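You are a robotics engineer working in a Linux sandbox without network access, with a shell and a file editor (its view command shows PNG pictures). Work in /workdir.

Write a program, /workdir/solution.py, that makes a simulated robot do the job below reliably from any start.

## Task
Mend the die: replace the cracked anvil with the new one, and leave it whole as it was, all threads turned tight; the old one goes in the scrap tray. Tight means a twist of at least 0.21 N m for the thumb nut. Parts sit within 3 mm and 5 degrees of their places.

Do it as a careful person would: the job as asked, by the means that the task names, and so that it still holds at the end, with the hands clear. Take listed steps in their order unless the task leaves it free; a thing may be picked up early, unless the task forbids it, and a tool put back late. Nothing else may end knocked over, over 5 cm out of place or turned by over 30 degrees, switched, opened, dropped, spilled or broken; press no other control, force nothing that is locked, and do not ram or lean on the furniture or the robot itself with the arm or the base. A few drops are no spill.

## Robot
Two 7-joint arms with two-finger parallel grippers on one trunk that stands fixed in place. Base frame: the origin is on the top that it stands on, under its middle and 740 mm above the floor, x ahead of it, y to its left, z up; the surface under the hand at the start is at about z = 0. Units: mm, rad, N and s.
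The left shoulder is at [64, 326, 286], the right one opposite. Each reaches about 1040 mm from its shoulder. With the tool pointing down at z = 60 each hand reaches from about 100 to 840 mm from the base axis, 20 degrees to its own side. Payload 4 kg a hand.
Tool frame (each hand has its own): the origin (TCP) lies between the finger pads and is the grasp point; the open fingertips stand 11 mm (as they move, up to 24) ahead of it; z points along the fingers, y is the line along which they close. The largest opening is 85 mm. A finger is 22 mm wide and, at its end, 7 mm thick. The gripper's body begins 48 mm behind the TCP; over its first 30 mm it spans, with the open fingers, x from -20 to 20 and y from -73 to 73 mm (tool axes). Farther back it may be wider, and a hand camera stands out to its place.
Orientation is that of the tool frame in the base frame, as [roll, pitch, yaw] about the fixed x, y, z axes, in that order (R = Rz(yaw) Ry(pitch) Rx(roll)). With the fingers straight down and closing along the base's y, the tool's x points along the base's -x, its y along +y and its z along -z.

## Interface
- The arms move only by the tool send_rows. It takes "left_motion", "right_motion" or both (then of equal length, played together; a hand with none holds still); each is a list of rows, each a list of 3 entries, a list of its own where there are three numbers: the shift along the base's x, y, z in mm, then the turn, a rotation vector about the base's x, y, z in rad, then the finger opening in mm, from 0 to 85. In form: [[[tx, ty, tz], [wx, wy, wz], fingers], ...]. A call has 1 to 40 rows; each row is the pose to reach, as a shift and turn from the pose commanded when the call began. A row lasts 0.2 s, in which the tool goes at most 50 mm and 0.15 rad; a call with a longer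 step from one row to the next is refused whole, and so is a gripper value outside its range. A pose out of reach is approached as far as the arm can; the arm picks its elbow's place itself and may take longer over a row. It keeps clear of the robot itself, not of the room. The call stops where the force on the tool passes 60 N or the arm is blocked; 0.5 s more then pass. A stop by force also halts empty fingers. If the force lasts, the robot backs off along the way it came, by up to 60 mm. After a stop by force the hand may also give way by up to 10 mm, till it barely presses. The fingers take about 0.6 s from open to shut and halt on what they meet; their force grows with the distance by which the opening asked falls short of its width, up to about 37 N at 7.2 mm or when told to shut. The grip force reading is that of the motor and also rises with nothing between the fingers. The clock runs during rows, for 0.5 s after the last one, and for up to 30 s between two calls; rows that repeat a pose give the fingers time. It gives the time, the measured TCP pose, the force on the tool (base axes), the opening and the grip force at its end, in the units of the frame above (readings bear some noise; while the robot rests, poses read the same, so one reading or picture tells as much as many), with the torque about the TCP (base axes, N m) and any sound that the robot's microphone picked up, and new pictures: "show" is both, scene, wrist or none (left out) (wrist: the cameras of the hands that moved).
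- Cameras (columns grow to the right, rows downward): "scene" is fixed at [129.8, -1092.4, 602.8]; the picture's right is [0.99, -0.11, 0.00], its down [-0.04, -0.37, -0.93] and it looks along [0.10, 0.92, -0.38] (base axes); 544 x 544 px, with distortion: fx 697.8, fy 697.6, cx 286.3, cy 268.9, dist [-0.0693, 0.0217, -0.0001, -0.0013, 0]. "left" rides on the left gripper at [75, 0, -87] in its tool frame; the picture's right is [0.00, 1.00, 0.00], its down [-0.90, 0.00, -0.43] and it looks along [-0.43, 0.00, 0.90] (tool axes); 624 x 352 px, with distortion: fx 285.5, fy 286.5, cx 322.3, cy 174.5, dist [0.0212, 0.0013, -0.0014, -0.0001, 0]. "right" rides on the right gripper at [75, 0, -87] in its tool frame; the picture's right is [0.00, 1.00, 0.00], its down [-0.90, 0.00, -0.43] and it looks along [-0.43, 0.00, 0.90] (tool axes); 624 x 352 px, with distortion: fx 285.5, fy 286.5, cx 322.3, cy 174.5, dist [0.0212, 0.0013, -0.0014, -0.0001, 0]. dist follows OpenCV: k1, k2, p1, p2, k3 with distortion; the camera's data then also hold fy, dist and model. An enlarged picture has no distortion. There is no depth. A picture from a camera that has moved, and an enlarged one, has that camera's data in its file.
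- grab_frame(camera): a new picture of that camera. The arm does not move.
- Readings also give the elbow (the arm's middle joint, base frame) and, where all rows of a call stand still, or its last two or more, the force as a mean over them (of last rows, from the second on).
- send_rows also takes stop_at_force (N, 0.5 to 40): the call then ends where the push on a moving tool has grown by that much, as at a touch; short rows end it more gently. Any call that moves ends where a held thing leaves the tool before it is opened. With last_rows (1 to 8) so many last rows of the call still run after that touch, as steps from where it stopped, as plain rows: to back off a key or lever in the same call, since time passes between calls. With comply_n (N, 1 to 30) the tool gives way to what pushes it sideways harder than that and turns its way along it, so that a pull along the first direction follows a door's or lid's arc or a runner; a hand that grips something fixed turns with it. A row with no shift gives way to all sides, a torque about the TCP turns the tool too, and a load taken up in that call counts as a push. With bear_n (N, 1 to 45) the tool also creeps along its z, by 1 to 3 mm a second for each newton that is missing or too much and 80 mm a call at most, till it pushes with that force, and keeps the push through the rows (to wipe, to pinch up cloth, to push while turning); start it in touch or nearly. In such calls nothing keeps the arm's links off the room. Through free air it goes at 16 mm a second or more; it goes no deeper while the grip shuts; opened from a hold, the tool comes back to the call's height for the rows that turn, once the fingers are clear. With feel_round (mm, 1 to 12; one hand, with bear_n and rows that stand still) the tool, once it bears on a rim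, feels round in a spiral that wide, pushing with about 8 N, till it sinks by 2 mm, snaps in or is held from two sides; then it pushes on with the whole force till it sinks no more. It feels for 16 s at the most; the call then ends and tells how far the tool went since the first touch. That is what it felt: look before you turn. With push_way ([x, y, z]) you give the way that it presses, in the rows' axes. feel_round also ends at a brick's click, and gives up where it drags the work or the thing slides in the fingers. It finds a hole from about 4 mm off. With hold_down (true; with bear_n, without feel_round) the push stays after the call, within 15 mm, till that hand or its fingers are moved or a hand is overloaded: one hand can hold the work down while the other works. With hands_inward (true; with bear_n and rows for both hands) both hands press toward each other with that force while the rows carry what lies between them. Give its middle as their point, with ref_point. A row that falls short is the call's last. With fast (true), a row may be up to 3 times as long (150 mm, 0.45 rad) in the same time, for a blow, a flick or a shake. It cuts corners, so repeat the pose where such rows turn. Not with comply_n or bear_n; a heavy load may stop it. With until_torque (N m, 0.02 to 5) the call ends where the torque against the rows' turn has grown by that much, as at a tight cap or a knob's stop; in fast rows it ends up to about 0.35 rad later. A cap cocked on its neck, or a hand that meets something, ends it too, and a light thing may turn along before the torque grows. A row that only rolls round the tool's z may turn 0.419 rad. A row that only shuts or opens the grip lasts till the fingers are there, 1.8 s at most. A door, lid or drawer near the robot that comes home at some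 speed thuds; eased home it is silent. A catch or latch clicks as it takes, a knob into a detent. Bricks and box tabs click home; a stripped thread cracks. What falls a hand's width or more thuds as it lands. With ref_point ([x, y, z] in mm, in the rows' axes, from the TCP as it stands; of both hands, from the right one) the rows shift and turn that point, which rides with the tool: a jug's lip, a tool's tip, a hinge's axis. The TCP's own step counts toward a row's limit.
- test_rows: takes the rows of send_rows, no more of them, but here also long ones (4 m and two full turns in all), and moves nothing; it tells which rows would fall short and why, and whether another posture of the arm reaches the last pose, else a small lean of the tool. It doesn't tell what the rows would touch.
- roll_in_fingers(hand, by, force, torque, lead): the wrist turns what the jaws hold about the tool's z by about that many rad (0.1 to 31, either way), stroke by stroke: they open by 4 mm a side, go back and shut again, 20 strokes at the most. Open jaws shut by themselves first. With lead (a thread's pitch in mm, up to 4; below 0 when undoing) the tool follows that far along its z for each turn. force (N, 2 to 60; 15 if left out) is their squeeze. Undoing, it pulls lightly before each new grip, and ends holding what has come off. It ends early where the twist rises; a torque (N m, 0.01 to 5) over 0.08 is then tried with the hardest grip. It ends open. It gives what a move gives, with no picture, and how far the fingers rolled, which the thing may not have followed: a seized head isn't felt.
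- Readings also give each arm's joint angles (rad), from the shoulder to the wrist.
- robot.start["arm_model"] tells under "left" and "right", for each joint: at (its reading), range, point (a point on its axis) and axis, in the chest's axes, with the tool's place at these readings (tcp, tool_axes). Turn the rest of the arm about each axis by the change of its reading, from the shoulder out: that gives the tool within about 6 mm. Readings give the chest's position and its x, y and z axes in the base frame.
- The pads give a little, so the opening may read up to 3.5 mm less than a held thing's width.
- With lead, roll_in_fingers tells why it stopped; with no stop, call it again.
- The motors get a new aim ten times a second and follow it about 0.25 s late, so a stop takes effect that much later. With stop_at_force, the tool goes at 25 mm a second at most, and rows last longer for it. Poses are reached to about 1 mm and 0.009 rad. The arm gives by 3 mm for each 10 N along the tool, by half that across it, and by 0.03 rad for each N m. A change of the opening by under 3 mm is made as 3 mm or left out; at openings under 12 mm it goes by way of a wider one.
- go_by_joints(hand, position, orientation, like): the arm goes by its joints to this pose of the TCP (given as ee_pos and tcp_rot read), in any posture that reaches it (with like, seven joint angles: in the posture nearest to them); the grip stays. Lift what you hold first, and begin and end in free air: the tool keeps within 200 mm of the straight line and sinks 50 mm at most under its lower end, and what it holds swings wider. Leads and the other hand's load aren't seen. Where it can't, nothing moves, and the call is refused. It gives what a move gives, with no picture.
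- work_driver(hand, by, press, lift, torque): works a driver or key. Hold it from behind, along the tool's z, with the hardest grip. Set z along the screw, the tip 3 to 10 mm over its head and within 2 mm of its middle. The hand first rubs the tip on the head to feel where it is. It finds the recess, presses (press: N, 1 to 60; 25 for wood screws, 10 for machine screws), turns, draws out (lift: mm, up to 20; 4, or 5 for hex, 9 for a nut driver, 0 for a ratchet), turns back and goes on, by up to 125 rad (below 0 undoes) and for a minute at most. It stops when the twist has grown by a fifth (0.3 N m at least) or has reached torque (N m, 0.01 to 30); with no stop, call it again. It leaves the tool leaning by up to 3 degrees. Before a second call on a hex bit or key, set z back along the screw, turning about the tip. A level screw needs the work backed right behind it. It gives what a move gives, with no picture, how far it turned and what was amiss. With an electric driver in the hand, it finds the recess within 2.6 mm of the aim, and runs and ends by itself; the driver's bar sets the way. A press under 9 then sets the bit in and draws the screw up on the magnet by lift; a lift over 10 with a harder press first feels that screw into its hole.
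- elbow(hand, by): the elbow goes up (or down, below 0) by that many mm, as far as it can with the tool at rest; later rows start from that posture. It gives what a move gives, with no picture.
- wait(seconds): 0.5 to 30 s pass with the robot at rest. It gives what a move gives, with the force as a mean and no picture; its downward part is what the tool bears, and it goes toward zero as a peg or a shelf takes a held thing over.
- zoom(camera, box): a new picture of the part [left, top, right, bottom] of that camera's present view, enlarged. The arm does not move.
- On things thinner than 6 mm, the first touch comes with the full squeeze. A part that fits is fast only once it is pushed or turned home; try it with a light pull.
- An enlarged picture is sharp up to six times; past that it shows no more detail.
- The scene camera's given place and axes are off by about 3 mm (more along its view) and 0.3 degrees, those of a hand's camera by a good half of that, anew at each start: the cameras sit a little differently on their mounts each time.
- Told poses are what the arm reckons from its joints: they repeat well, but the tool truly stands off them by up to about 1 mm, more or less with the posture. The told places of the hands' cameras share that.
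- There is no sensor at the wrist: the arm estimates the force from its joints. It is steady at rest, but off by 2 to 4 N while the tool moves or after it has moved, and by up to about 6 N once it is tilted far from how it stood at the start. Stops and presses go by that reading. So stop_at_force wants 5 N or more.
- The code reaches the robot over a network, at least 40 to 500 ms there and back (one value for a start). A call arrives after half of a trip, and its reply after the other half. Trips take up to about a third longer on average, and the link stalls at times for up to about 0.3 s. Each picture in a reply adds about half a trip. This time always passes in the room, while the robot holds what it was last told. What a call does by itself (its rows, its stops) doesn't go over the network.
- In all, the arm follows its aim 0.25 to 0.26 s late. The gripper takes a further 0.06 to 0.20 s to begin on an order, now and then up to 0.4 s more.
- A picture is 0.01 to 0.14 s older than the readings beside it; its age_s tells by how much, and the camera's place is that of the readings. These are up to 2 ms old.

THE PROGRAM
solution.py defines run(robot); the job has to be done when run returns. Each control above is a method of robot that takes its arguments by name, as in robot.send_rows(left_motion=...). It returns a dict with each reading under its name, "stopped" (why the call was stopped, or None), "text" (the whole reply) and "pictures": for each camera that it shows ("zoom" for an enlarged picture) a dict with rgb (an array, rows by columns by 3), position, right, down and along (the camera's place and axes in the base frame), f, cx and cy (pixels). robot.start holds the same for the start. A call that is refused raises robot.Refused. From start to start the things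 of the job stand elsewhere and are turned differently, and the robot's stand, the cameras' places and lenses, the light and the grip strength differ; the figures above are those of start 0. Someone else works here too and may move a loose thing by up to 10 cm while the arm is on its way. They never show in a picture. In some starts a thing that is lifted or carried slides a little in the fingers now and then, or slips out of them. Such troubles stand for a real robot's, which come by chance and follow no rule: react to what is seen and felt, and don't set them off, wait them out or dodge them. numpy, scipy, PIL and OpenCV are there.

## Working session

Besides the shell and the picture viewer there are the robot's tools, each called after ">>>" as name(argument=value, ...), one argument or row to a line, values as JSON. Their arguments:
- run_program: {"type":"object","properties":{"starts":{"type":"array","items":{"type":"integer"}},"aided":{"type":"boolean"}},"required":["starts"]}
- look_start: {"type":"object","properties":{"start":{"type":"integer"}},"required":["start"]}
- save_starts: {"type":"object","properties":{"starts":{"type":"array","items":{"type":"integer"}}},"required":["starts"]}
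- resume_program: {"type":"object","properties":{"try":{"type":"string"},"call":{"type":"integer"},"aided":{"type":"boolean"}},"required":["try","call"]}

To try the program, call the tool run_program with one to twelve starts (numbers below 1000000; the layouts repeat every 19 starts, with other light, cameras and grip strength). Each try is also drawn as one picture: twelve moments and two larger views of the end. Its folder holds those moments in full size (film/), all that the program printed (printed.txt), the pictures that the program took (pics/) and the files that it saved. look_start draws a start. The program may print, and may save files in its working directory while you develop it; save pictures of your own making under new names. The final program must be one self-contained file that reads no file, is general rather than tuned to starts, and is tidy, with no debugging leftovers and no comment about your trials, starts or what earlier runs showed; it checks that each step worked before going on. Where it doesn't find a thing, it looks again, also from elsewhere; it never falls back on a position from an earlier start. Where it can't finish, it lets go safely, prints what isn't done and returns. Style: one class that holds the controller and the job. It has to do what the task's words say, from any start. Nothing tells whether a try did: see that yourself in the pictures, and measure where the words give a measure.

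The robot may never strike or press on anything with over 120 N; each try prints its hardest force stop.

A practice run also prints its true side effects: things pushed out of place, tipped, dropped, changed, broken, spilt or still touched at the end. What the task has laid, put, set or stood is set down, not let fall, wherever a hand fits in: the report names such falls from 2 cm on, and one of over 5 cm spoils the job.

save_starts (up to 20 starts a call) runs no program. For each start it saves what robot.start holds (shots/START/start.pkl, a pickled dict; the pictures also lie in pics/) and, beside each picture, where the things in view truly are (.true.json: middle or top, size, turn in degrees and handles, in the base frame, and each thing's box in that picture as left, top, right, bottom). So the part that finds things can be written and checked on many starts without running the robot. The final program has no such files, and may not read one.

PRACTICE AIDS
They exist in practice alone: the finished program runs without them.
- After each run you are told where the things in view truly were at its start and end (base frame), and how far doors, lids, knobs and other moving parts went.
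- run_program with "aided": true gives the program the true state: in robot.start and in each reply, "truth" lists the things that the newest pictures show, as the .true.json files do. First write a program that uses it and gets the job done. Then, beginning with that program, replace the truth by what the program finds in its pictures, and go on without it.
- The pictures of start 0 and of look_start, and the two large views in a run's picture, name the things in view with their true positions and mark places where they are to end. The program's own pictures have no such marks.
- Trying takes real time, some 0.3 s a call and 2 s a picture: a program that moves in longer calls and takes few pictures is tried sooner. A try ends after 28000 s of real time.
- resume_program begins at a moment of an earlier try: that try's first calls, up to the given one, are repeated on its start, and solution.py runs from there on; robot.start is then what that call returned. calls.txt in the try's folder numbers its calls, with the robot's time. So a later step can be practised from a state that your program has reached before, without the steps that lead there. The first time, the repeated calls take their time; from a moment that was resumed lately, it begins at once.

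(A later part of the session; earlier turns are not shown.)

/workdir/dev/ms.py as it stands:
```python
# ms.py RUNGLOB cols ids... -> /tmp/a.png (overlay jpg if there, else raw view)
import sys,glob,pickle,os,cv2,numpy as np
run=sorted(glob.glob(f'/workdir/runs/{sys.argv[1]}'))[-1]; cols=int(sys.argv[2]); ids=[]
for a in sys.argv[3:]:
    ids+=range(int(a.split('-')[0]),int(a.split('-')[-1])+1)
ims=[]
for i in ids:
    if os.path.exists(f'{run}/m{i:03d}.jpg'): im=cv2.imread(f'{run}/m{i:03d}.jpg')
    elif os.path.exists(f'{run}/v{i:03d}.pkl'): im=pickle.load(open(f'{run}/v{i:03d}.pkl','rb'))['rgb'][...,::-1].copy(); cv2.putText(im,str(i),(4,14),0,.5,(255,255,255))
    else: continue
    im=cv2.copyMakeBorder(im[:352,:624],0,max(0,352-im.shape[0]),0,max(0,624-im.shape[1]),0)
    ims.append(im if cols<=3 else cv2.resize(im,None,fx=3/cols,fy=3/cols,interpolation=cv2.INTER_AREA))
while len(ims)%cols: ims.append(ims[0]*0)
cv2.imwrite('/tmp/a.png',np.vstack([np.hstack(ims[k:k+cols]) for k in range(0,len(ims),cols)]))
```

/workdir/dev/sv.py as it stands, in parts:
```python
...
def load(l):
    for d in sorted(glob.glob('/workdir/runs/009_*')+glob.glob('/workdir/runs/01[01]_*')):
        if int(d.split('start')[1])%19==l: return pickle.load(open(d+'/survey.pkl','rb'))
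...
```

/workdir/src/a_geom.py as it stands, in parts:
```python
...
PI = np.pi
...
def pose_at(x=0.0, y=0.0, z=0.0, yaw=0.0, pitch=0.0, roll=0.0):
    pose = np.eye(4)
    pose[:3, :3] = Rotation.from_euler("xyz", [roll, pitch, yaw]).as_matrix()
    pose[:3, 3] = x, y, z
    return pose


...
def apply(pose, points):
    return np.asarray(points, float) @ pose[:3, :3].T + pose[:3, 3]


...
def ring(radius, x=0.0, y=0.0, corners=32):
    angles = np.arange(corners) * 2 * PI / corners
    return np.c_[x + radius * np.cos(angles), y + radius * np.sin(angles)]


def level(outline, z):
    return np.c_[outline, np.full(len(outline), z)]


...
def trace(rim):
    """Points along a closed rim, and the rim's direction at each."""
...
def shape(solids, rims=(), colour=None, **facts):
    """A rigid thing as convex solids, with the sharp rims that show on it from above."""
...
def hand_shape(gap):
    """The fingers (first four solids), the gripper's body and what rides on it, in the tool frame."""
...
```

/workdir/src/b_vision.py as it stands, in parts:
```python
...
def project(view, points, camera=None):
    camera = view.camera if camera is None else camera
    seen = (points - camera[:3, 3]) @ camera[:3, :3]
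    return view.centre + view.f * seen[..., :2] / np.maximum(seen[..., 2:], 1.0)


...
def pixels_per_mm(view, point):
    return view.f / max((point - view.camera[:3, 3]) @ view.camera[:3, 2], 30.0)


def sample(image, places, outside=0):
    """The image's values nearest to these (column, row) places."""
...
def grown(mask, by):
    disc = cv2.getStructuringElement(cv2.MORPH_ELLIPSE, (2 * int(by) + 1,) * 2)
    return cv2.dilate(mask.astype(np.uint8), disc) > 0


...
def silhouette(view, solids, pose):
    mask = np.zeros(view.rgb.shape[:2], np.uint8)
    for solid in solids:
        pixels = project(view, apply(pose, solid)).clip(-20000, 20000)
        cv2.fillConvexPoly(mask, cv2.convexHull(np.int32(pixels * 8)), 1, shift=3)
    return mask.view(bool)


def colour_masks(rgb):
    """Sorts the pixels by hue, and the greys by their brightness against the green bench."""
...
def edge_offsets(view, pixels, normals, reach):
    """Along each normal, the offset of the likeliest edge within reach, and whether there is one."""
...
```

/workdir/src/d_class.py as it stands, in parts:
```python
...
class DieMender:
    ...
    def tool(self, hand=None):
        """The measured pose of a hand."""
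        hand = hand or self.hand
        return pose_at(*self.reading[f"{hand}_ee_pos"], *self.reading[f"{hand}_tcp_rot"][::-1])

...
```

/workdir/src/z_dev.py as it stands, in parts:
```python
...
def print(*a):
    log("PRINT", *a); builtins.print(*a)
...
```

```bash
cd /workdir; cat runs/013_start1/log.txt | cut -c1-230 | awk 'NR>8' | grep -v 'send 1[34] ' | head -150; python dev/ms.py '013*' 4 5-28
```

```text
  SPOT [1, 2, 3, 4] red [557.97,152.97,0.,90.,-0.] 0.00
  SPOT [1, 2, 3, 4] red [539.96,-40.86,56.,66.92,-0.] 0.00
  SPOT [1, 2, 3, 4] paper [210.2,-14.82,0.,-73.77,-0.] 0.00
  SPOT [1, 2, 3, 4] steel [528.41,-180.15,0.,170.93,-0.] 0.00
   # 14 t46 l send 12  [402.4,516.8,439.6,28.93,0.29] err [0.14,-0.18,-0.4] F [-0.9,-1.,-0.4] T 0.03 g 85.20 q3,7 [0.1,0.02]
STEP calibrate # 14
   # 16 t51 r send 20  [536.,-60.2,166.7,-100.61,0.17] err [-0.3,0.02,0.13] F [2.7,-1.3,0.3] T -0.06 g 85.20 q3,7 [-0.01,-2.27]
  MEAS [5] die True 0.96 d [0.86,1.46,-1.93] [0.,0.,0.27] -> [540.82,-39.4,-1.93,67.19,-0.] true [(540, -41, 0, 67, 0)] 0.0s
   # 19 t55 r send 16  [560.3,-45.2,164.5,-14.5,0.11] err [0.42,-0.8,-0.14] F [1.7,1.4,-0.5] T -0.07 g 85.20 q3,7 [-0.38,-0.96]
  MEAS [6] die True 0.91 d [-1.52,0.96,0.15] [0.,0.,0.09] -> [539.3,-38.44,-1.78,67.29,-0.] true [(540, -41, 0, 67, 0)] 0.0s
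   # 22 t60 r send 17  [544.2,-20.,165.5,77.06,0.17] err [0.51,-0.77,0.71] F [2.,-0.8,-0.5] T -0.05 g 85.20 q3,7 [-0.76,0.39]
  MEAS [7] die True 0.95 d [-0.83,-1.59,-0.09] [0.,0.,-0.15] -> [538.47,-40.02,-1.87,67.13,-0.] true [(540, -41, 0, 67, 0)] 0.0s
   # 25 t64 r send 16  [519.8,-34.7,164.8,162.78,0.] err [0.17,-0.44,0.09] F [1.3,1.2,0.1] T 0.19 g 85.20 q3,7 [-1.08,1.7]
  MEAS [8] die True 0.89 d [1.59,-1.,0.35] [0.,0.,0.19] -> [540.06,-41.03,-1.52,67.32,-0.] true [(540, -41, 0, 67, 0)] 0.0s
  MEAS [5, 6, 7, 8] die True 0.92 d [-0.35,1.27,-0.02] [0.,0.,-0.04] mount [0.82,-1.34,-0.46] [-0.23,0.08,-0.01] -> [539.71,-39.75,-1.54,67.28,-0.] true [(540, -41, 0, 67, 0)] 0.1s
STEP take_off thumb nut 2 # 26
   # 28 t70 r send 22  [564.1,17.9,171.9,37.07,0.17] err [0.18,0.27,0.48] F [1.1,-1.4,-0.6] T -0.01 g 45.20 q3,7 [-0.6,-0.22]
  MEAS [9] die True 0.93 d [0.01,0.16,-0.03] [0.,0.,0.05] -> [539.72,-39.6,-1.57,67.33,-0.] true [(540, -41, 0, 67, 0)] 0.0s
   # 31 t76 r send 27  [563.,17.4,141.8,-114.36,0.23] err [-0.62,-0.21,0.82] F [-0.5,0.5,-1.6] T 0.04 g 45.20 q3,7 [-0.01,-2.6]
   # 32 t78 r send 7 10 [563.3,17.4,111.4,-114.36,0.23] err [-0.32,-0.21,0.42] F [-0.3,-0.8,1.2] T 0.04 g 45.20 q3,7 [-0.,-2.6]
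   # 33 t80 r send 1  [563.7,17.2,111.6,-114.36,0.23] err [0.08,-0.41,0.62] F [2.,-1.8,2.] T 0.01 g 28.80 q3,7 [-0.,-2.6]
   # 35 t86 r send 1  [563.5,17.4,112.6,-176.53,-0.] err [-0.12,-0.21,0.58] F [-0.2,-1.1,0.] T 0.11 g 40.40 q3,7 [-1.11,2.08]
   # 37 t92 r send 1  [564.,17.3,112.6,-114.48,0.29] err [0.38,-0.31,0.58] F [0.9,-0.8,-1.] T -0.02 g 29.60 q3,7 [1.06,-2.09]
   # 39 t98 r send 1  [564.1,17.3,114.3,-176.41,0.23] err [0.48,-0.31,1.25] F [0.8,-0.3,-0.5] T 0.06 g 40.40 q3,7 [-1.14,2.07]
   # 41 t104 r send 1  [564.2,17.8,113.6,-114.48,0.29] err [0.58,0.19,0.55] F [4.2,-0.2,-2.] T -0.14 g 29.60 q3,7 [1.18,-2.05]
   # 43 t112 r send 1  [563.9,17.3,114.8,-176.18,0.29] err [0.28,-0.31,0.71] F [1.3,-0.2,-0.6] T -0.12 g 40.40 q3,7 [-1.14,2.07]
   # 45 t118 r send 1  [564.1,17.2,114.5,-114.42,0.17] err [0.48,-0.41,0.41] F [2.9,0.1,-0.8] T -0.08 g 29.60 q3,7 [1.19,-2.05]
   # 47 t124 r send 1  [563.9,17.4,115.,-176.59,0.29] err [0.28,-0.21,-0.12] F [1.3,-0.6,1.3] T -0.03 g 40.40 q3,7 [-1.14,2.06]
   # 49 t130 r send 1  [563.9,17.1,115.,-114.25,0.23] err [0.28,-0.51,-0.12] F [2.4,0.2,-0.6] T -0.21 g 30.00 q3,7 [1.18,-2.05]
   # 51 t136 r send 1  [563.6,17.2,116.2,-176.24,0.4] err [-0.02,-0.41,0.04] F [0.4,-0.1,0.7] T -0.12 g 40.40 q3,7 [-1.14,2.06]
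   # 53 t143 r send 1  [564.1,17.9,116.4,-114.31,-0.] err [0.48,0.29,0.24] F [3.,0.3,-0.6] T -0.19 g 28.80 q3,7 [1.18,-2.05]
   # 55 t149 r send 1  [564.,17.6,117.4,-176.53,0.4] err [0.38,-0.01,0.21] F [0.4,-0.3,1.2] T -0.05 g 40.40 q3,7 [-1.11,2.07]
   # 57 t155 r send 1  [563.9,17.,117.5,-114.31,0.23] err [0.28,-0.61,0.31] F [1.7,0.,0.3] T 0.00 g 29.60 q3,7 [1.06,-2.09]
   # 59 t161 r send 1  [563.6,17.2,118.2,-176.59,0.4] err [-0.02,-0.41,-0.03] F [-0.8,-0.1,-0.5] T -0.03 g 40.40 q3,7 [-1.11,2.07]
   # 61 t167 r send 1  [563.9,16.9,117.9,-114.31,0.11] err [0.28,-0.71,-0.33] F [1.,-0.7,1.9] T -0.13 g 29.60 q3,7 [1.06,-2.09]
   # 63 t174 r send 5 12 [564.2,17.2,123.2,-176.41,0.17] err [0.58,-0.41,-0.06] F [0.7,0.2,-0.5] T -0.12 g 29.60 q3,7 [-1.11,2.08]
   # 64 t175 r send 5 30 [563.5,17.1,144.2,-176.3,0.17] err [-0.12,-0.51,-0.06] F [1.4,1.4,-0.2] T -0.16 g 29.60 q3,7 [-1.12,2.1]
   # 66 t178 r send 10  [451.7,7.3,76.3,138.71,0.23] err [-0.3,-0.7,-0.26] F [2.1,1.6,-0.3] T 0.00 g 29.60 q3,7 [-0.96,1.05]
  MEAS [11] thumb nut 2 True 0.88 d [-0.3,0.36,-0.49] [0.,0.93,0.] -> [452.06,7.48,50.23,168.72,-0.59] true [(453, 7, 51, -139, 0)] 0.0s
  GRIP [-0.04,0.36,26.07] 0.80
   # 69 t181 r send 9 8 [451.2,8.,32.7,138.77,1.09] err [-0.21,-0.04,-0.36] F [0.7,1.,0.2] T 0.03 g 29.60 q3,7 [-0.91,0.99]
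   # 70 t183 r send 7 6 [451.9,7.4,25.,138.77,1.09] err [0.,0.,0.] F [0.2,0.6,-0.1] T 0.07 g 29.60 q3,7 [-0.9,0.99] stopped in row 7 (right hand): the force on the tool changed by as much as was asked; the commanded pose now lies 
   # 71 t184 r send 1  [452.,7.5,25.,138.77,1.09] err [0.1,0.1,0.] F [0.7,1.,-0.2] T 0.06 g 45.20 q3,7 [-0.9,0.99]
   # 72 t186 r send 7 15 [451.4,8.,54.9,138.77,1.09] err [-0.5,0.6,-0.1] F [0.,0.4,0.3] T -0.04 g 45.20 q3,7 [-0.92,1.01]
   # 74 t188 r send 3  [450.4,9.3,87.,138.77,1.09] err [-0.34,0.19,0.06] F [2.3,0.1,-0.1] T 0.06 g 45.20 q3,7 [-0.96,1.04]
  MEAS [12] thumb nut 2 True 0.88 d [0.13,-0.08,-0.1] [0.,0.,0.] -> [452.13,7.92,-0.1,168.7,-0.] true [(453, 7, 0, -139, 0)] 0.0s
STEP take_off thumb nut 1 # 75
   # 77 t193 r send 19  [515.9,-96.7,171.1,37.18,-0.] err [-0.19,-0.09,-0.28] F [-1.,-0.5,2.1] T -0.09 g 45.20 q3,7 [-0.65,-0.17]
  MEAS [13] die True 0.93 d [-0.37,-0.26,-0.26] [0.,0.,-0.01] -> [539.36,-39.86,-1.83,67.32,-0.] true [(540, -41, 0, 67, 0)] 0.0s
   # 80 t199 r send 28  [515.5,-96.9,140.5,-121.93,-0.] err [0.05,0.17,-0.22] F [1.3,0.1,0.8] T 0.11 g 45.20 q3,7 [0.09,-2.55]
   # 81 t201 r send 7 10 [515.1,-97.2,110.7,-121.93,-0.] err [-0.35,-0.13,-0.02] F [0.9,-1.7,0.4] T 0.08 g 45.20 q3,7 [0.09,-2.54]
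   # 82 t203 r send 1  [515.5,-97.5,110.7,-121.93,-0.] err [0.05,-0.43,-0.02] F [2.7,-1.9,-0.4] T 0.11 g 29.60 q3,7 [0.09,-2.54]
   # 84 t209 r send 1  [514.7,-96.9,111.8,176.3,-0.] err [-0.75,0.17,0.04] F [0.6,-0.1,0.3] T -0.06 g 40.40 q3,7 [-1.32,1.8]
   # 86 t215 r send 1  [516.1,-96.9,111.7,-121.98,0.11] err [0.65,0.17,-0.06] F [2.9,-0.8,-0.1] T -0.08 g 29.60 q3,7 [1.09,-1.93]
   # 88 t221 r send 1  [515.4,-96.7,112.8,176.13,-0.] err [-0.05,0.37,0.01] F [-0.1,0.1,0.2] T 0.00 g 40.40 q3,7 [-1.12,1.9]
   # 90 t227 r send 1  [516.,-96.9,112.6,-122.1,-0.17] err [0.55,0.17,-0.19] F [2.4,-0.5,-0.6] T 0.19 g 29.60 q3,7 [1.11,-1.92]
   # 92 t233 r send 1  [515.4,-96.7,113.7,176.07,0.11] err [-0.05,0.37,-0.13] F [1.4,1.1,0.6] T -0.10 g 40.40 q3,7 [-1.26,1.83]
   # 94 t239 r send 1  [516.,-97.1,113.9,-121.98,-0.] err [0.55,-0.03,0.07] F [4.2,0.7,0.1] T -0.13 g 30.00 q3,7 [1.31,-1.82]
   # 96 t245 r send 1  [515.3,-96.6,114.8,176.18,0.29] err [-0.15,0.47,-0.06] F [1.4,-0.7,1.7] T -0.15 g 40.80 q3,7 [-1.18,1.87]
   # 98 t251 r send 1  [515.6,-97.5,114.8,-121.81,0.11] err [0.15,-0.43,-0.06] F [3.7,-2.4,0.3] T 0.00 g 29.20 q3,7 [1.14,-1.9]
   # 100 t257 r send 1  [515.4,-96.8,115.8,176.13,-0.] err [-0.05,0.27,-0.1] F [2.2,-1.2,0.2] T 0.06 g 40.40 q3,7 [-1.13,1.9]
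   # 102 t263 r send 1  [516.,-97.,115.7,-121.7,-0.] err [0.55,0.07,-0.2] F [2.2,0.9,0.3] T 0.09 g 29.60 q3,7 [1.08,-1.93]
   # 104 t268 r send 1  [515.3,-97.,116.9,175.84,0.17] err [-0.15,0.07,-0.03] F [1.,-2.6,0.] T -0.03 g 40.40 q3,7 [-1.1,1.91]
   # 106 t275 r send 1  [516.1,-97.1,116.7,-121.98,0.11] err [0.65,-0.03,-0.23] F [4.,0.1,0.1] T -0.17 g 29.60 q3,7 [1.23,-1.86]
   # 108 t281 r send 1  [515.3,-96.5,117.7,176.01,-0.] err [-0.15,0.57,-0.27] F [2.6,1.1,0.6] T 0.07 g 40.40 q3,7 [-1.05,1.94]
   # 110 t287 r send 1  [516.,-96.8,118.,-121.98,0.06] err [0.55,0.27,0.03] F [3.6,-1.1,0.9] T -0.01 g 29.60 q3,7 [1.2,-1.88]
   # 112 t293 r send 5 12 [515.5,-97.2,122.5,175.78,0.11] err [0.05,-0.13,-0.5] F [0.8,-0.3,-0.5] T -0.09 g 29.60 q3,7 [-1.16,1.88]
   # 113 t295 r send 5 30 [515.,-97.1,143.8,175.78,0.11] err [-0.45,-0.03,-0.2] F [0.5,-0.3,-1.] T -0.16 g 29.20 q3,7 [-1.18,1.9]
   # 115 t298 r send 10  [620.1,-111.7,75.9,130.69,-0.11] err [0.1,0.3,-0.66] F [-0.2,-0.7,-1.4] T -0.12 g 29.20 q3,7 [-0.95,1.4]
  MEAS [15] thumb nut 1 True 0.94 d [0.09,0.11,-0.] [0.,0.59,0.] -> [620.02,-111.37,49.35,160.69,-0.56] true [(620, -112, 51, -151, 0)] 0.0s
  GRIP [0.25,0.11,26.55] 0.51
   # 118 t301 r send 9 8 [619.5,-111.6,32.9,130.81,0.4] err [-0.4,0.46,-0.65] F [1.2,-0.6,-0.4] T 0.06 g 29.20 q3,7 [-0.91,1.37]
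   # 119 t303 r send 7 6 [619.6,-111.5,24.7,130.69,0.4] err [0.,0.,0.] F [1.5,0.2,1.1] T 0.05 g 29.20 q3,7 [-0.9,1.36] stopped in row 7 (right hand): the force on the tool changed by as much as was asked; the commanded pose now li
   # 120 t304 r send 1  [619.5,-111.4,24.6,130.69,0.4] err [-0.1,0.1,-0.1] F [1.5,0.4,0.8] T 0.05 g 46.00 q3,7 [-0.9,1.36]
   # 121 t306 r send 7 15 [619.4,-111.9,54.7,130.81,0.4] err [-0.2,-0.4,0.] F [1.1,-0.8,0.8] T -0.17 g 46.00 q3,7 [-0.91,1.38]
   # 123 t307 r send 3  [619.1,-111.7,87.6,130.69,0.46] err [-0.36,-0.33,0.65] F [1.9,0.9,0.3] T 0.00 g 46.00 q3,7 [-0.93,1.4]
  MEAS [16] thumb nut 1 True 0.80 d [-0.51,0.87,-0.09] [0.,0.,0.] -> [619.49,-111.13,-0.09,160.78,-0.] true [(620, -112, 0, -151, 0)] 0.1s
STEP take_off punch plate # 124
  MEAS [17] die True 0.94 d [0.,0.2,0.12] [0.,0.,-0.04] -> [539.36,-39.66,-1.71,67.28,-0.] true [(540, -41, 0, 67, 0)] 0.0s
   # 129 t313 r send 4  [539.3,-40.,118.1,67.38,0.23] err [-0.06,-0.34,-0.] F [1.,-0.6,0.4] T 0.19 g 66.00 q3,7 [-0.75,0.2]
   # 130 t315 r send 7 10 [539.3,-39.4,87.7,67.38,0.23] err [-0.06,0.26,-0.4] F [-1.5,0.3,-0.2] T 0.24 g 66.00 q3,7 [-0.72,0.18]
   # 131 t317 r send 1  [539.3,-39.5,87.7,67.38,0.23] err [-0.06,0.16,-0.4] F [-1.5,0.4,-0.3] T 0.25 g 50.00 q3,7 [-0.72,0.18]
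   # 132 t319 r send 8 30 [539.,-40.1,123.,67.38,0.23] err [-0.36,-0.44,-0.1] F [1.2,1.7,-5.4] T 0.11 g 50.00 q3,7 [-0.74,0.21]
   # 134 t322 r send 10  [379.6,-27.9,83.5,112.3,0.11] err [-0.4,0.11,0.09] F [1.4,-1.1,-3.1] T 0.00 g 50.00 q3,7 [-0.9,0.5]
  MEAS [19] punch plate True 1.00 d [-0.09,0.13,-0.02] [0.,-0.02,0.] -> [379.73,-28.01,50.1,112.3,0.13] true [(380, -29, 51, 112, 0)] 0.0s
  GRIP [-0.09,0.13,33.4] -0.02
   # 137 t325 r send 9 8 [379.1,-28.2,40.1,112.3,0.11] err [-0.75,-0.22,-0.3] F [1.6,-0.5,-3.2] T 0.06 g 50.00 q3,7 [-0.84,0.43]
   # 138 t327 r send 7 6 [379.4,-28.5,32.,112.19,0.23] err [0.,0.,0.] F [0.7,0.6,-1.2] T -0.09 g 50.00 q3,7 [-0.82,0.42] stopped in row 7 (right hand): the force on the tool changed by as much as was asked; the commanded pose now 
   # 139 t328 r send 1  [379.7,-28.2,32.3,112.19,0.23] err [0.3,0.3,0.3] F [0.3,0.3,0.7] T -0.09 g 66.00 q3,7 [-0.82,0.42]
   # 140 t330 r send 7 15 [380.1,-28.2,62.3,112.19,0.23] err [0.7,0.3,0.3] F [0.7,-0.9,-0.3] T -0.11 g 66.40 q3,7 [-0.87,0.46]
   # 142 t332 r send 4  [377.5,-20.9,115.,112.19,0.23] err [0.19,0.5,0.53] F [1.7,0.7,0.9] T 0.01 g 66.00 q3,7 [-0.95,0.53]
  MEAS [20] punch plate True 1.00 d [-1.13,-0.17,-0.68] [0.,0.,-0.22] -> [378.87,-28.17,-0.68,112.16,-0.] true [(380, -29, 0, 112, 0)] 0.0s
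STEP take_off spring 2 # 143
  MEAS [21] die True 0.97 d [0.31,0.01,0.1] [0.,0.,-0.] -> [539.67,-39.65,-1.61,67.28,-0.] true [(540, -41, 0, 67, 0)] 0.0s
   # 148 t337 r send 3  [564.,18.2,111.,37.59,-0.] err [0.39,0.66,0.07] F [0.3,0.3,0.3] T 0.04 g 38.00 q3,7 [-0.6,-0.25]
   # 149 t340 r send 8 10 [564.1,17.7,73.9,37.59,-0.] err [0.49,0.16,-0.28] F [0.9,-1.5,-0.1] T 0.21 g 38.00 q3,7 [-0.57,-0.26]
   # 150 t341 r send 1  [564.1,17.7,74.,37.59,-0.] err [0.49,0.16,-0.18] F [1.,-1.6,0.1] T 0.20 g 21.60 q3,7 [-0.57,-0.26]
   # 153 t346 r send 7  [464.6,68.7,85.2,37.59,-0.] err [0.21,0.4,-0.41] F [1.,-0.2,-0.5] T 0.03 g 21.60 q3,7 [-0.58,-0.48]
  MEAS [23] spring 2 True 0.80 d [-3.06,0.44,2.32] [0.,-2.24,0.] -> [461.05,65.45,47.29,67.61,1.92] true [(465, 68, 51, 67, 0)] 0.1s
  GRIP [-4.79,0.44,37.91] -1.94
   # 156 t349 r send 9 8 [466.4,70.6,45.,37.99,-2.29] err [0.05,0.24,-0.07] F [0.7,-0.6,-1.1] T 0.11 g 21.60 q3,7 [-0.54,-0.52]
   # 157 t351 r send 7 6 [466.3,70.9,34.6,37.99,-2.29] err [-0.05,0.54,1.53] F [-0.6,-1.9,2.3] T 0.17 g 21.60 q3,7 [-0.53,-0.52]
PRINT Setback: the spring 2 did not touch down where expected.
   # 158 t353 r send 7 25 [466.6,70.2,62.8,37.99,-2.29] err [0.25,-0.16,-0.27] F [2.8,-0.3,-1.5] T 0.09 g 21.60 q3,7 [-0.55,-0.5]
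   # 160 t355 r send 3  [466.5,71.,88.2,37.99,-2.29] err [0.16,0.62,0.13] F [2.,0.2,0.2] T 0.07 g 21.60 q3,7 [-0.59,-0.5]
  MEAS [25] spring 2 True 0.80 d [-0.02,-0.35,1.03] [0.,-0.57,0.] -> [463.73,68.74,49.1,67.99,0.44] true [(467, 70, 53, 68, 2)] 0.1s
  GRIP [-5.13,0.09,38.92] -2.44
   # 163 t358 r send 9 8 [466.7,70.6,45.6,38.5,-2.69] err [0.22,0.55,-0.53] F [1.8,0.2,-0.6] T 0.13 g 21.60 q3,7 [-0.55,-0.52]
   # 164 t360 r send 7 6 [466.6,71.,34.5,38.5,-2.81] err [0.12,0.95,0.37] F [1.4,1.8,0.9] T -0.03 g 21.60 q3,7 [-0.54,-0.53]
PRINT Setback: the spring 2 did not touch down where expected.
   # 165 t361 r send 6 25 [466.8,70.8,64.4,38.39,-2.69] err [0.32,0.75,0.27] F [0.9,-0.6,-0.9] T -0.09 g 21.20 q3,7 [-0.56,-0.5]
   # 167 t363 r send 3  [467.2,70.8,88.9,38.39,-2.69] err [0.73,0.73,-0.23] F [2.,0.,0.2] T -0.11 g 21.20 q3,7 [-0.57,-0.49]
  MEAS [27] spring 2 True 0.77 d [-0.29,-0.15,-0.01] [0.,-0.35,0.] -> [464.16,68.55,49.78,68.39,0.36] true [(468, 70, 54, 69, 2)] 0.1s
  GRIP [-5.61,-0.06,38.9] -2.74
   # 170 t366 r send 9 8 [466.8,70.6,45.9,38.5,-3.09] err [0.05,0.5,-0.25] F [2.1,-0.4,-0.6] T 0.04 g 21.20 q3,7 [-0.55,-0.52]
   # 171 t368 r send 7 6 [467.6,70.6,34.5,38.39,-3.21] err [0.85,0.5,0.35] F [1.7,-1.5,2.] T 0.10 g 21.20 q3,7 [-0.54,-0.53]
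PRINT Setback: the spring 2 did not touch down where expected.
   # 172 t370 r send 7 25 [467.2,69.7,64.7,38.39,-3.21] err [0.45,-0.4,0.55] F [2.,0.7,-1.1] T -0.15 g 21.20 q3,7 [-0.56,-0.51]
   # 174 t371 r send 3  [466.8,70.5,88.7,38.39,-3.21] err [0.05,0.4,-0.45] F [-0.3,0.6,0.5] T -0.07 g 21.20 q3,7 [-0.58,-0.49]
  MEAS [29] spring 2 True 0.80 d [0.04,-0.15,-0.22] [0.,-0.12,0.] -> [463.86,68.63,49.78,68.4,-0.04] true [(468, 70, 54, 69, 3)] 0.1s
  GRIP [-5.64,-0.22,38.67] -2.85
   # 177 t374 r send 9 8 [466.7,70.1,45.7,38.39,-3.21] err [-0.11,0.15,-0.23] F [2.1,0.1,0.3] T 0.12 g 21.20 q3,7 [-0.54,-0.52]
   # 178 t376 r send 7 6 [467.3,70.7,34.5,38.39,-3.21] err [0.49,0.75,0.57] F [3.,-0.4,0.2] T 0.22 g 21.20 q3,7 [-0.54,-0.53]
PRINT Setback: the spring 2 did not touch down where expected.
   # 179 t378 r send 7 25 [467.1,70.2,63.9,38.39,-3.21] err [0.29,0.25,-0.03] F [1.6,-0.5,-0.6] T 0.02 g 21.20 q3,7 [-0.56,-0.51]
   # 181 t380 r send 3  [466.9,70.1,88.8,38.39,-3.21] err [0.09,0.15,-0.13] F [0.1,1.9,0.6] T 0.00 g 21.20 q3,7 [-0.58,-0.49]
  MEAS [31] spring 2 True 0.88 d [0.09,0.55,0.05] [0.,-0.13,0.] -> [464.32,67.81,49.83,68.4,0.08] true [(468, 70, 54, 70, 2)] 0.0s
  GRIP [-5.62,0.33,38.71] -2.96
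   # 184 t383 r send 9 8 [466.3,70.7,45.2,38.5,-3.61] err [-0.08,0.39,-0.78] F [1.4,1.,0.9] T 0.24 g 21.20 q3,7 [-0.54,-0.52]
   # 185 t385 r send 7 6 [466.8,70.6,34.3,38.39,-3.61] err [0.42,0.29,0.32] F [2.5,-1.2,2.1] T 0.24 g 21.20 q3,7 [-0.52,-0.53]
PRINT Setback: the spring 2 did not touch down where expected.
   # 186 t387 r send 7 25 [467.2,70.6,64.8,38.39,-3.61] err [0.82,0.29,0.82] F [0.2,-0.7,0.7] T -0.21 g 21.20 q3,7 [-0.56,-0.52]
PRINT Traceback (most recent call last):
  File "solution.py", line 1255, in run
    try: Dev(spy).mend()
         ~~~~~~~~~~~~~^^
  File "solution.py", line 1181, in mend
    self.persist(self.take_off, part)
    ~~~~~~~~~~~~^^^^^^^^^^^^^^^^^^^^^
  File "solution.py", line 1250, in persist
    return super().persist(step, *parts)
           ~~~~~~~~~~~~~~~^^^^^^^^^^^^^^
  File "solution.py", line 1175, in persist
    raise RuntimeError("too many setbacks")
RuntimeError: too many setbacks
```

View /tmp/a.png

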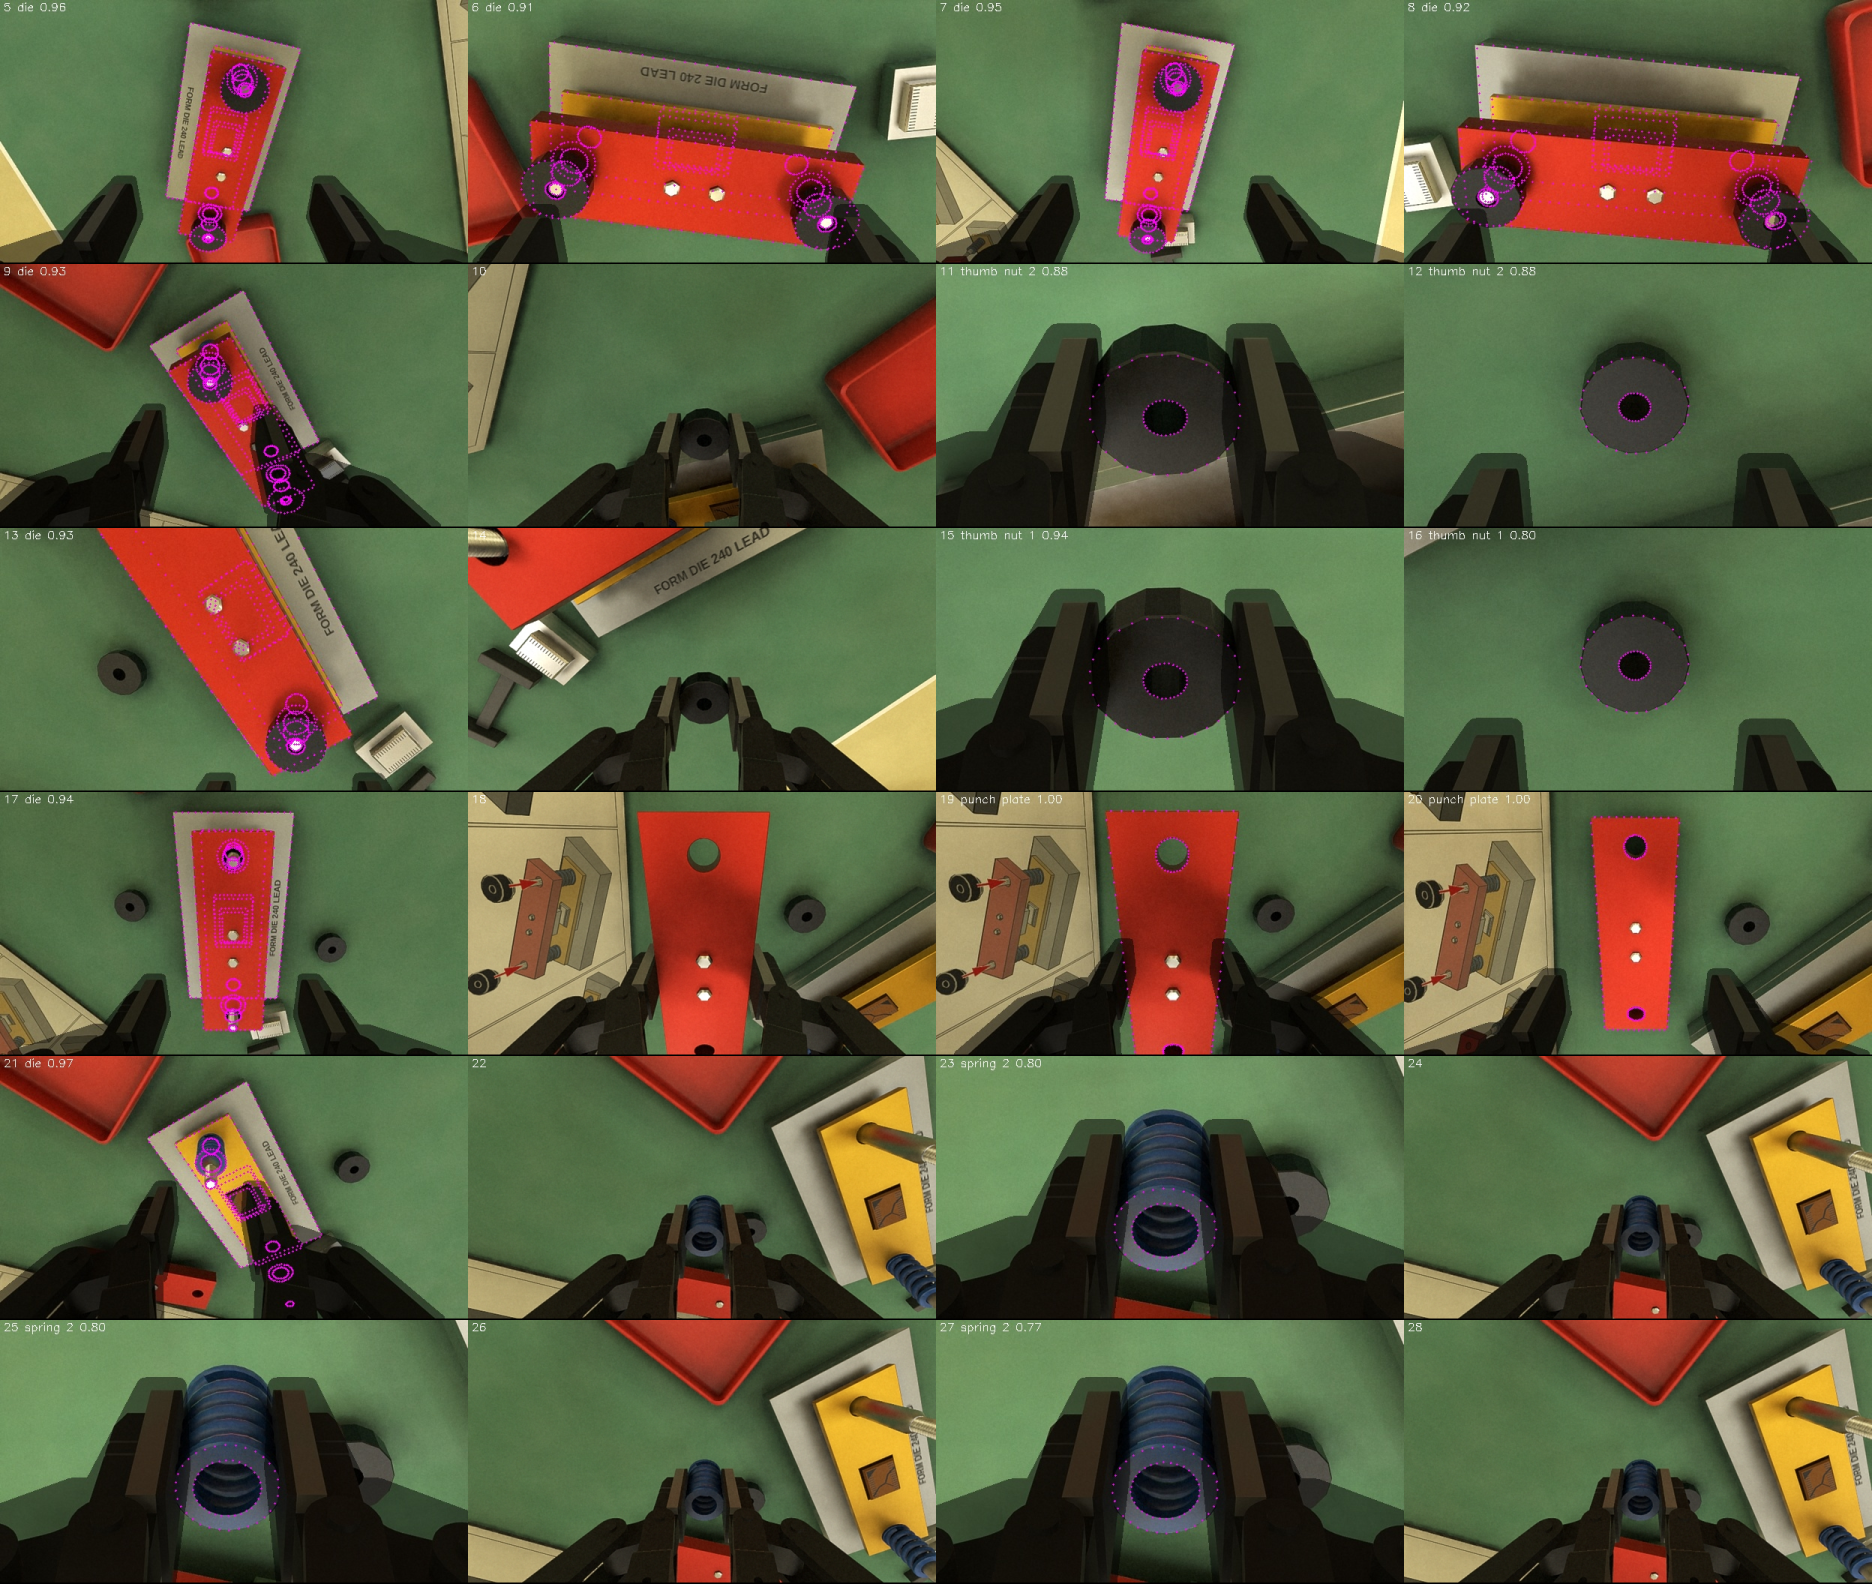

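```bash
cd /workdir/dev; cat > lib.py <<'E'
import sys,glob,pickle,time,re
src=''.join(open(f'/workdir/src/{f}.py').read() for f in('a_geom','b_vision','c_arm','d_class'))
exec(src)
def rundir(g): return sorted(glob.glob(f'/workdir/runs/{g}'))[-1]
def lv(g,i):
    v=SimpleNamespace(**pickle.load(open(f'{rundir(g)}/v{i:03d}.pkl','rb'))); v.fine=v.rgb.astype(np.float32); v.colours=colour_masks(v.rgb); v.id=i
    v.fingers=grown(silhouette(v,hand_shape(round(v.gap)).solids[:4],v.tool),1.8*pixels_per_mm(v,v.tool[:3,3])); v.covered=v.fingers; return v
def sheet(ims,cols,out='/tmp/a.png'):
    ims=list(ims); H=max(i.shape[0] for i in ims); W=max(i.shape[1] for i in ims)
    ims=[cv2.copyMakeBorder(i,0,H-i.shape[0],0,W-i.shape[1],0) for i in ims]
    while len(ims)%cols: ims.append(ims[0]*0)
    cv2.imwrite(out,np.vstack([np.hstack(ims[k:k+cols]) for k in range(0,len(ims),cols)])[...,::-1])
E
cat > rad.py <<'E'
from lib import *
def radial(v,pose,z,r0,r1):
    # polar unwrap on the plane z of the part
    a=np.linspace(0,2*PI,360); r=np.arange(r0,r1,.04)
    P=np.stack([np.outer(r,np.cos(a)),np.outer(r,np.sin(a)),np.full((len(r),len(a)),z)],-1)
    return cv2.remap(v.rgb,np.float32(project(v,apply(pose,P))),None,cv2.INTER_CUBIC)
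def circle(v,pose,z,r,reach=8):
    c=np.zeros(3); c[2]=r
    for re_ in(reach,4,3):
        P,W=trace(level(ring(c[2],c[0],c[1],64),z)); px=project(v,apply(pose,P)); n=(project(v,apply(pose,P+.1*W))-px)[:,::-1]*[-1,1]; n/=np.linalg.norm(n,axis=1)[:,None]
        o,f=edge_offsets(v,px,n,re_); f&=~sample(v.fingers,px,True)
        inv=np.linalg.inv(pose); Q=[]
        for p in (px+o[:,None]*n)[f]:
            ray=inv[:3,:3]@v.camera[:3,:3]@np.r_[(p-v.centre)/v.f,1]; e=apply(inv,v.camera[:3,3]); Q.append((e+ray*(z-e[2])/ray[2])[:2])
        Q=np.array(Q)
        from scipy.optimize import least_squares
        c=least_squares(lambda c:np.hypot(*(Q-c[:2]).T)-c[2],c,loss='cauchy',f_scale=.1).x
    return c.round(2),len(Q)
ims=[]
v=lv('013*',23); pose=v.tool@pose_at(-.5,0,35.6,0,0,PI)
print('spring',circle(v,pose,32,7),circle(v,pose,32,10.7))
for i,z in((11,26.55),(15,26.55)):
    w=lv('013*',i); p=w.tool@pose_at(0,0,z,0,0,PI); print('nut',circle(w,p,16,4.3),circle(w,p,16,14.7))
g=lambda im:np.uint8(255*(im/255.)**.55)
w=lv('013*',15); p=w.tool@pose_at(0,0,26.55,0,0,PI)
A=[]
for vv,pp,rs in((v,pose,[(7,32),(11,32),(11,0)]),(w,p,[(15,5),(15,16),(4.3,16)])):
    im=cv2.resize(g(vv.rgb)[:,150:480],None,fx=2.8,fy=2.8,interpolation=cv2.INTER_CUBIC)
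    for r,z in rs:
        for u,y in project(vv,apply(pp,level(ring(r),z))): cv2.circle(im,(int((u-150+.5)*2.8),int((y+.5)*2.8)),2,(255,0,255),-1)
    A.append(im)
sheet(A,2)
E
python rad.py
```

```text
spring (array([-1.07, -0.48,  6.78]), 64) (array([-0.71, -0.49, 11.08]), 33)
nut (array([-0.66, -0.35,  4.3 ]), 64) (array([-0.31, -0.32, 14.8 ]), 38)
nut (array([ 0.1 , -0.11,  4.31]), 64) (array([ 0.08, -0.08, 14.48]), 37)
```

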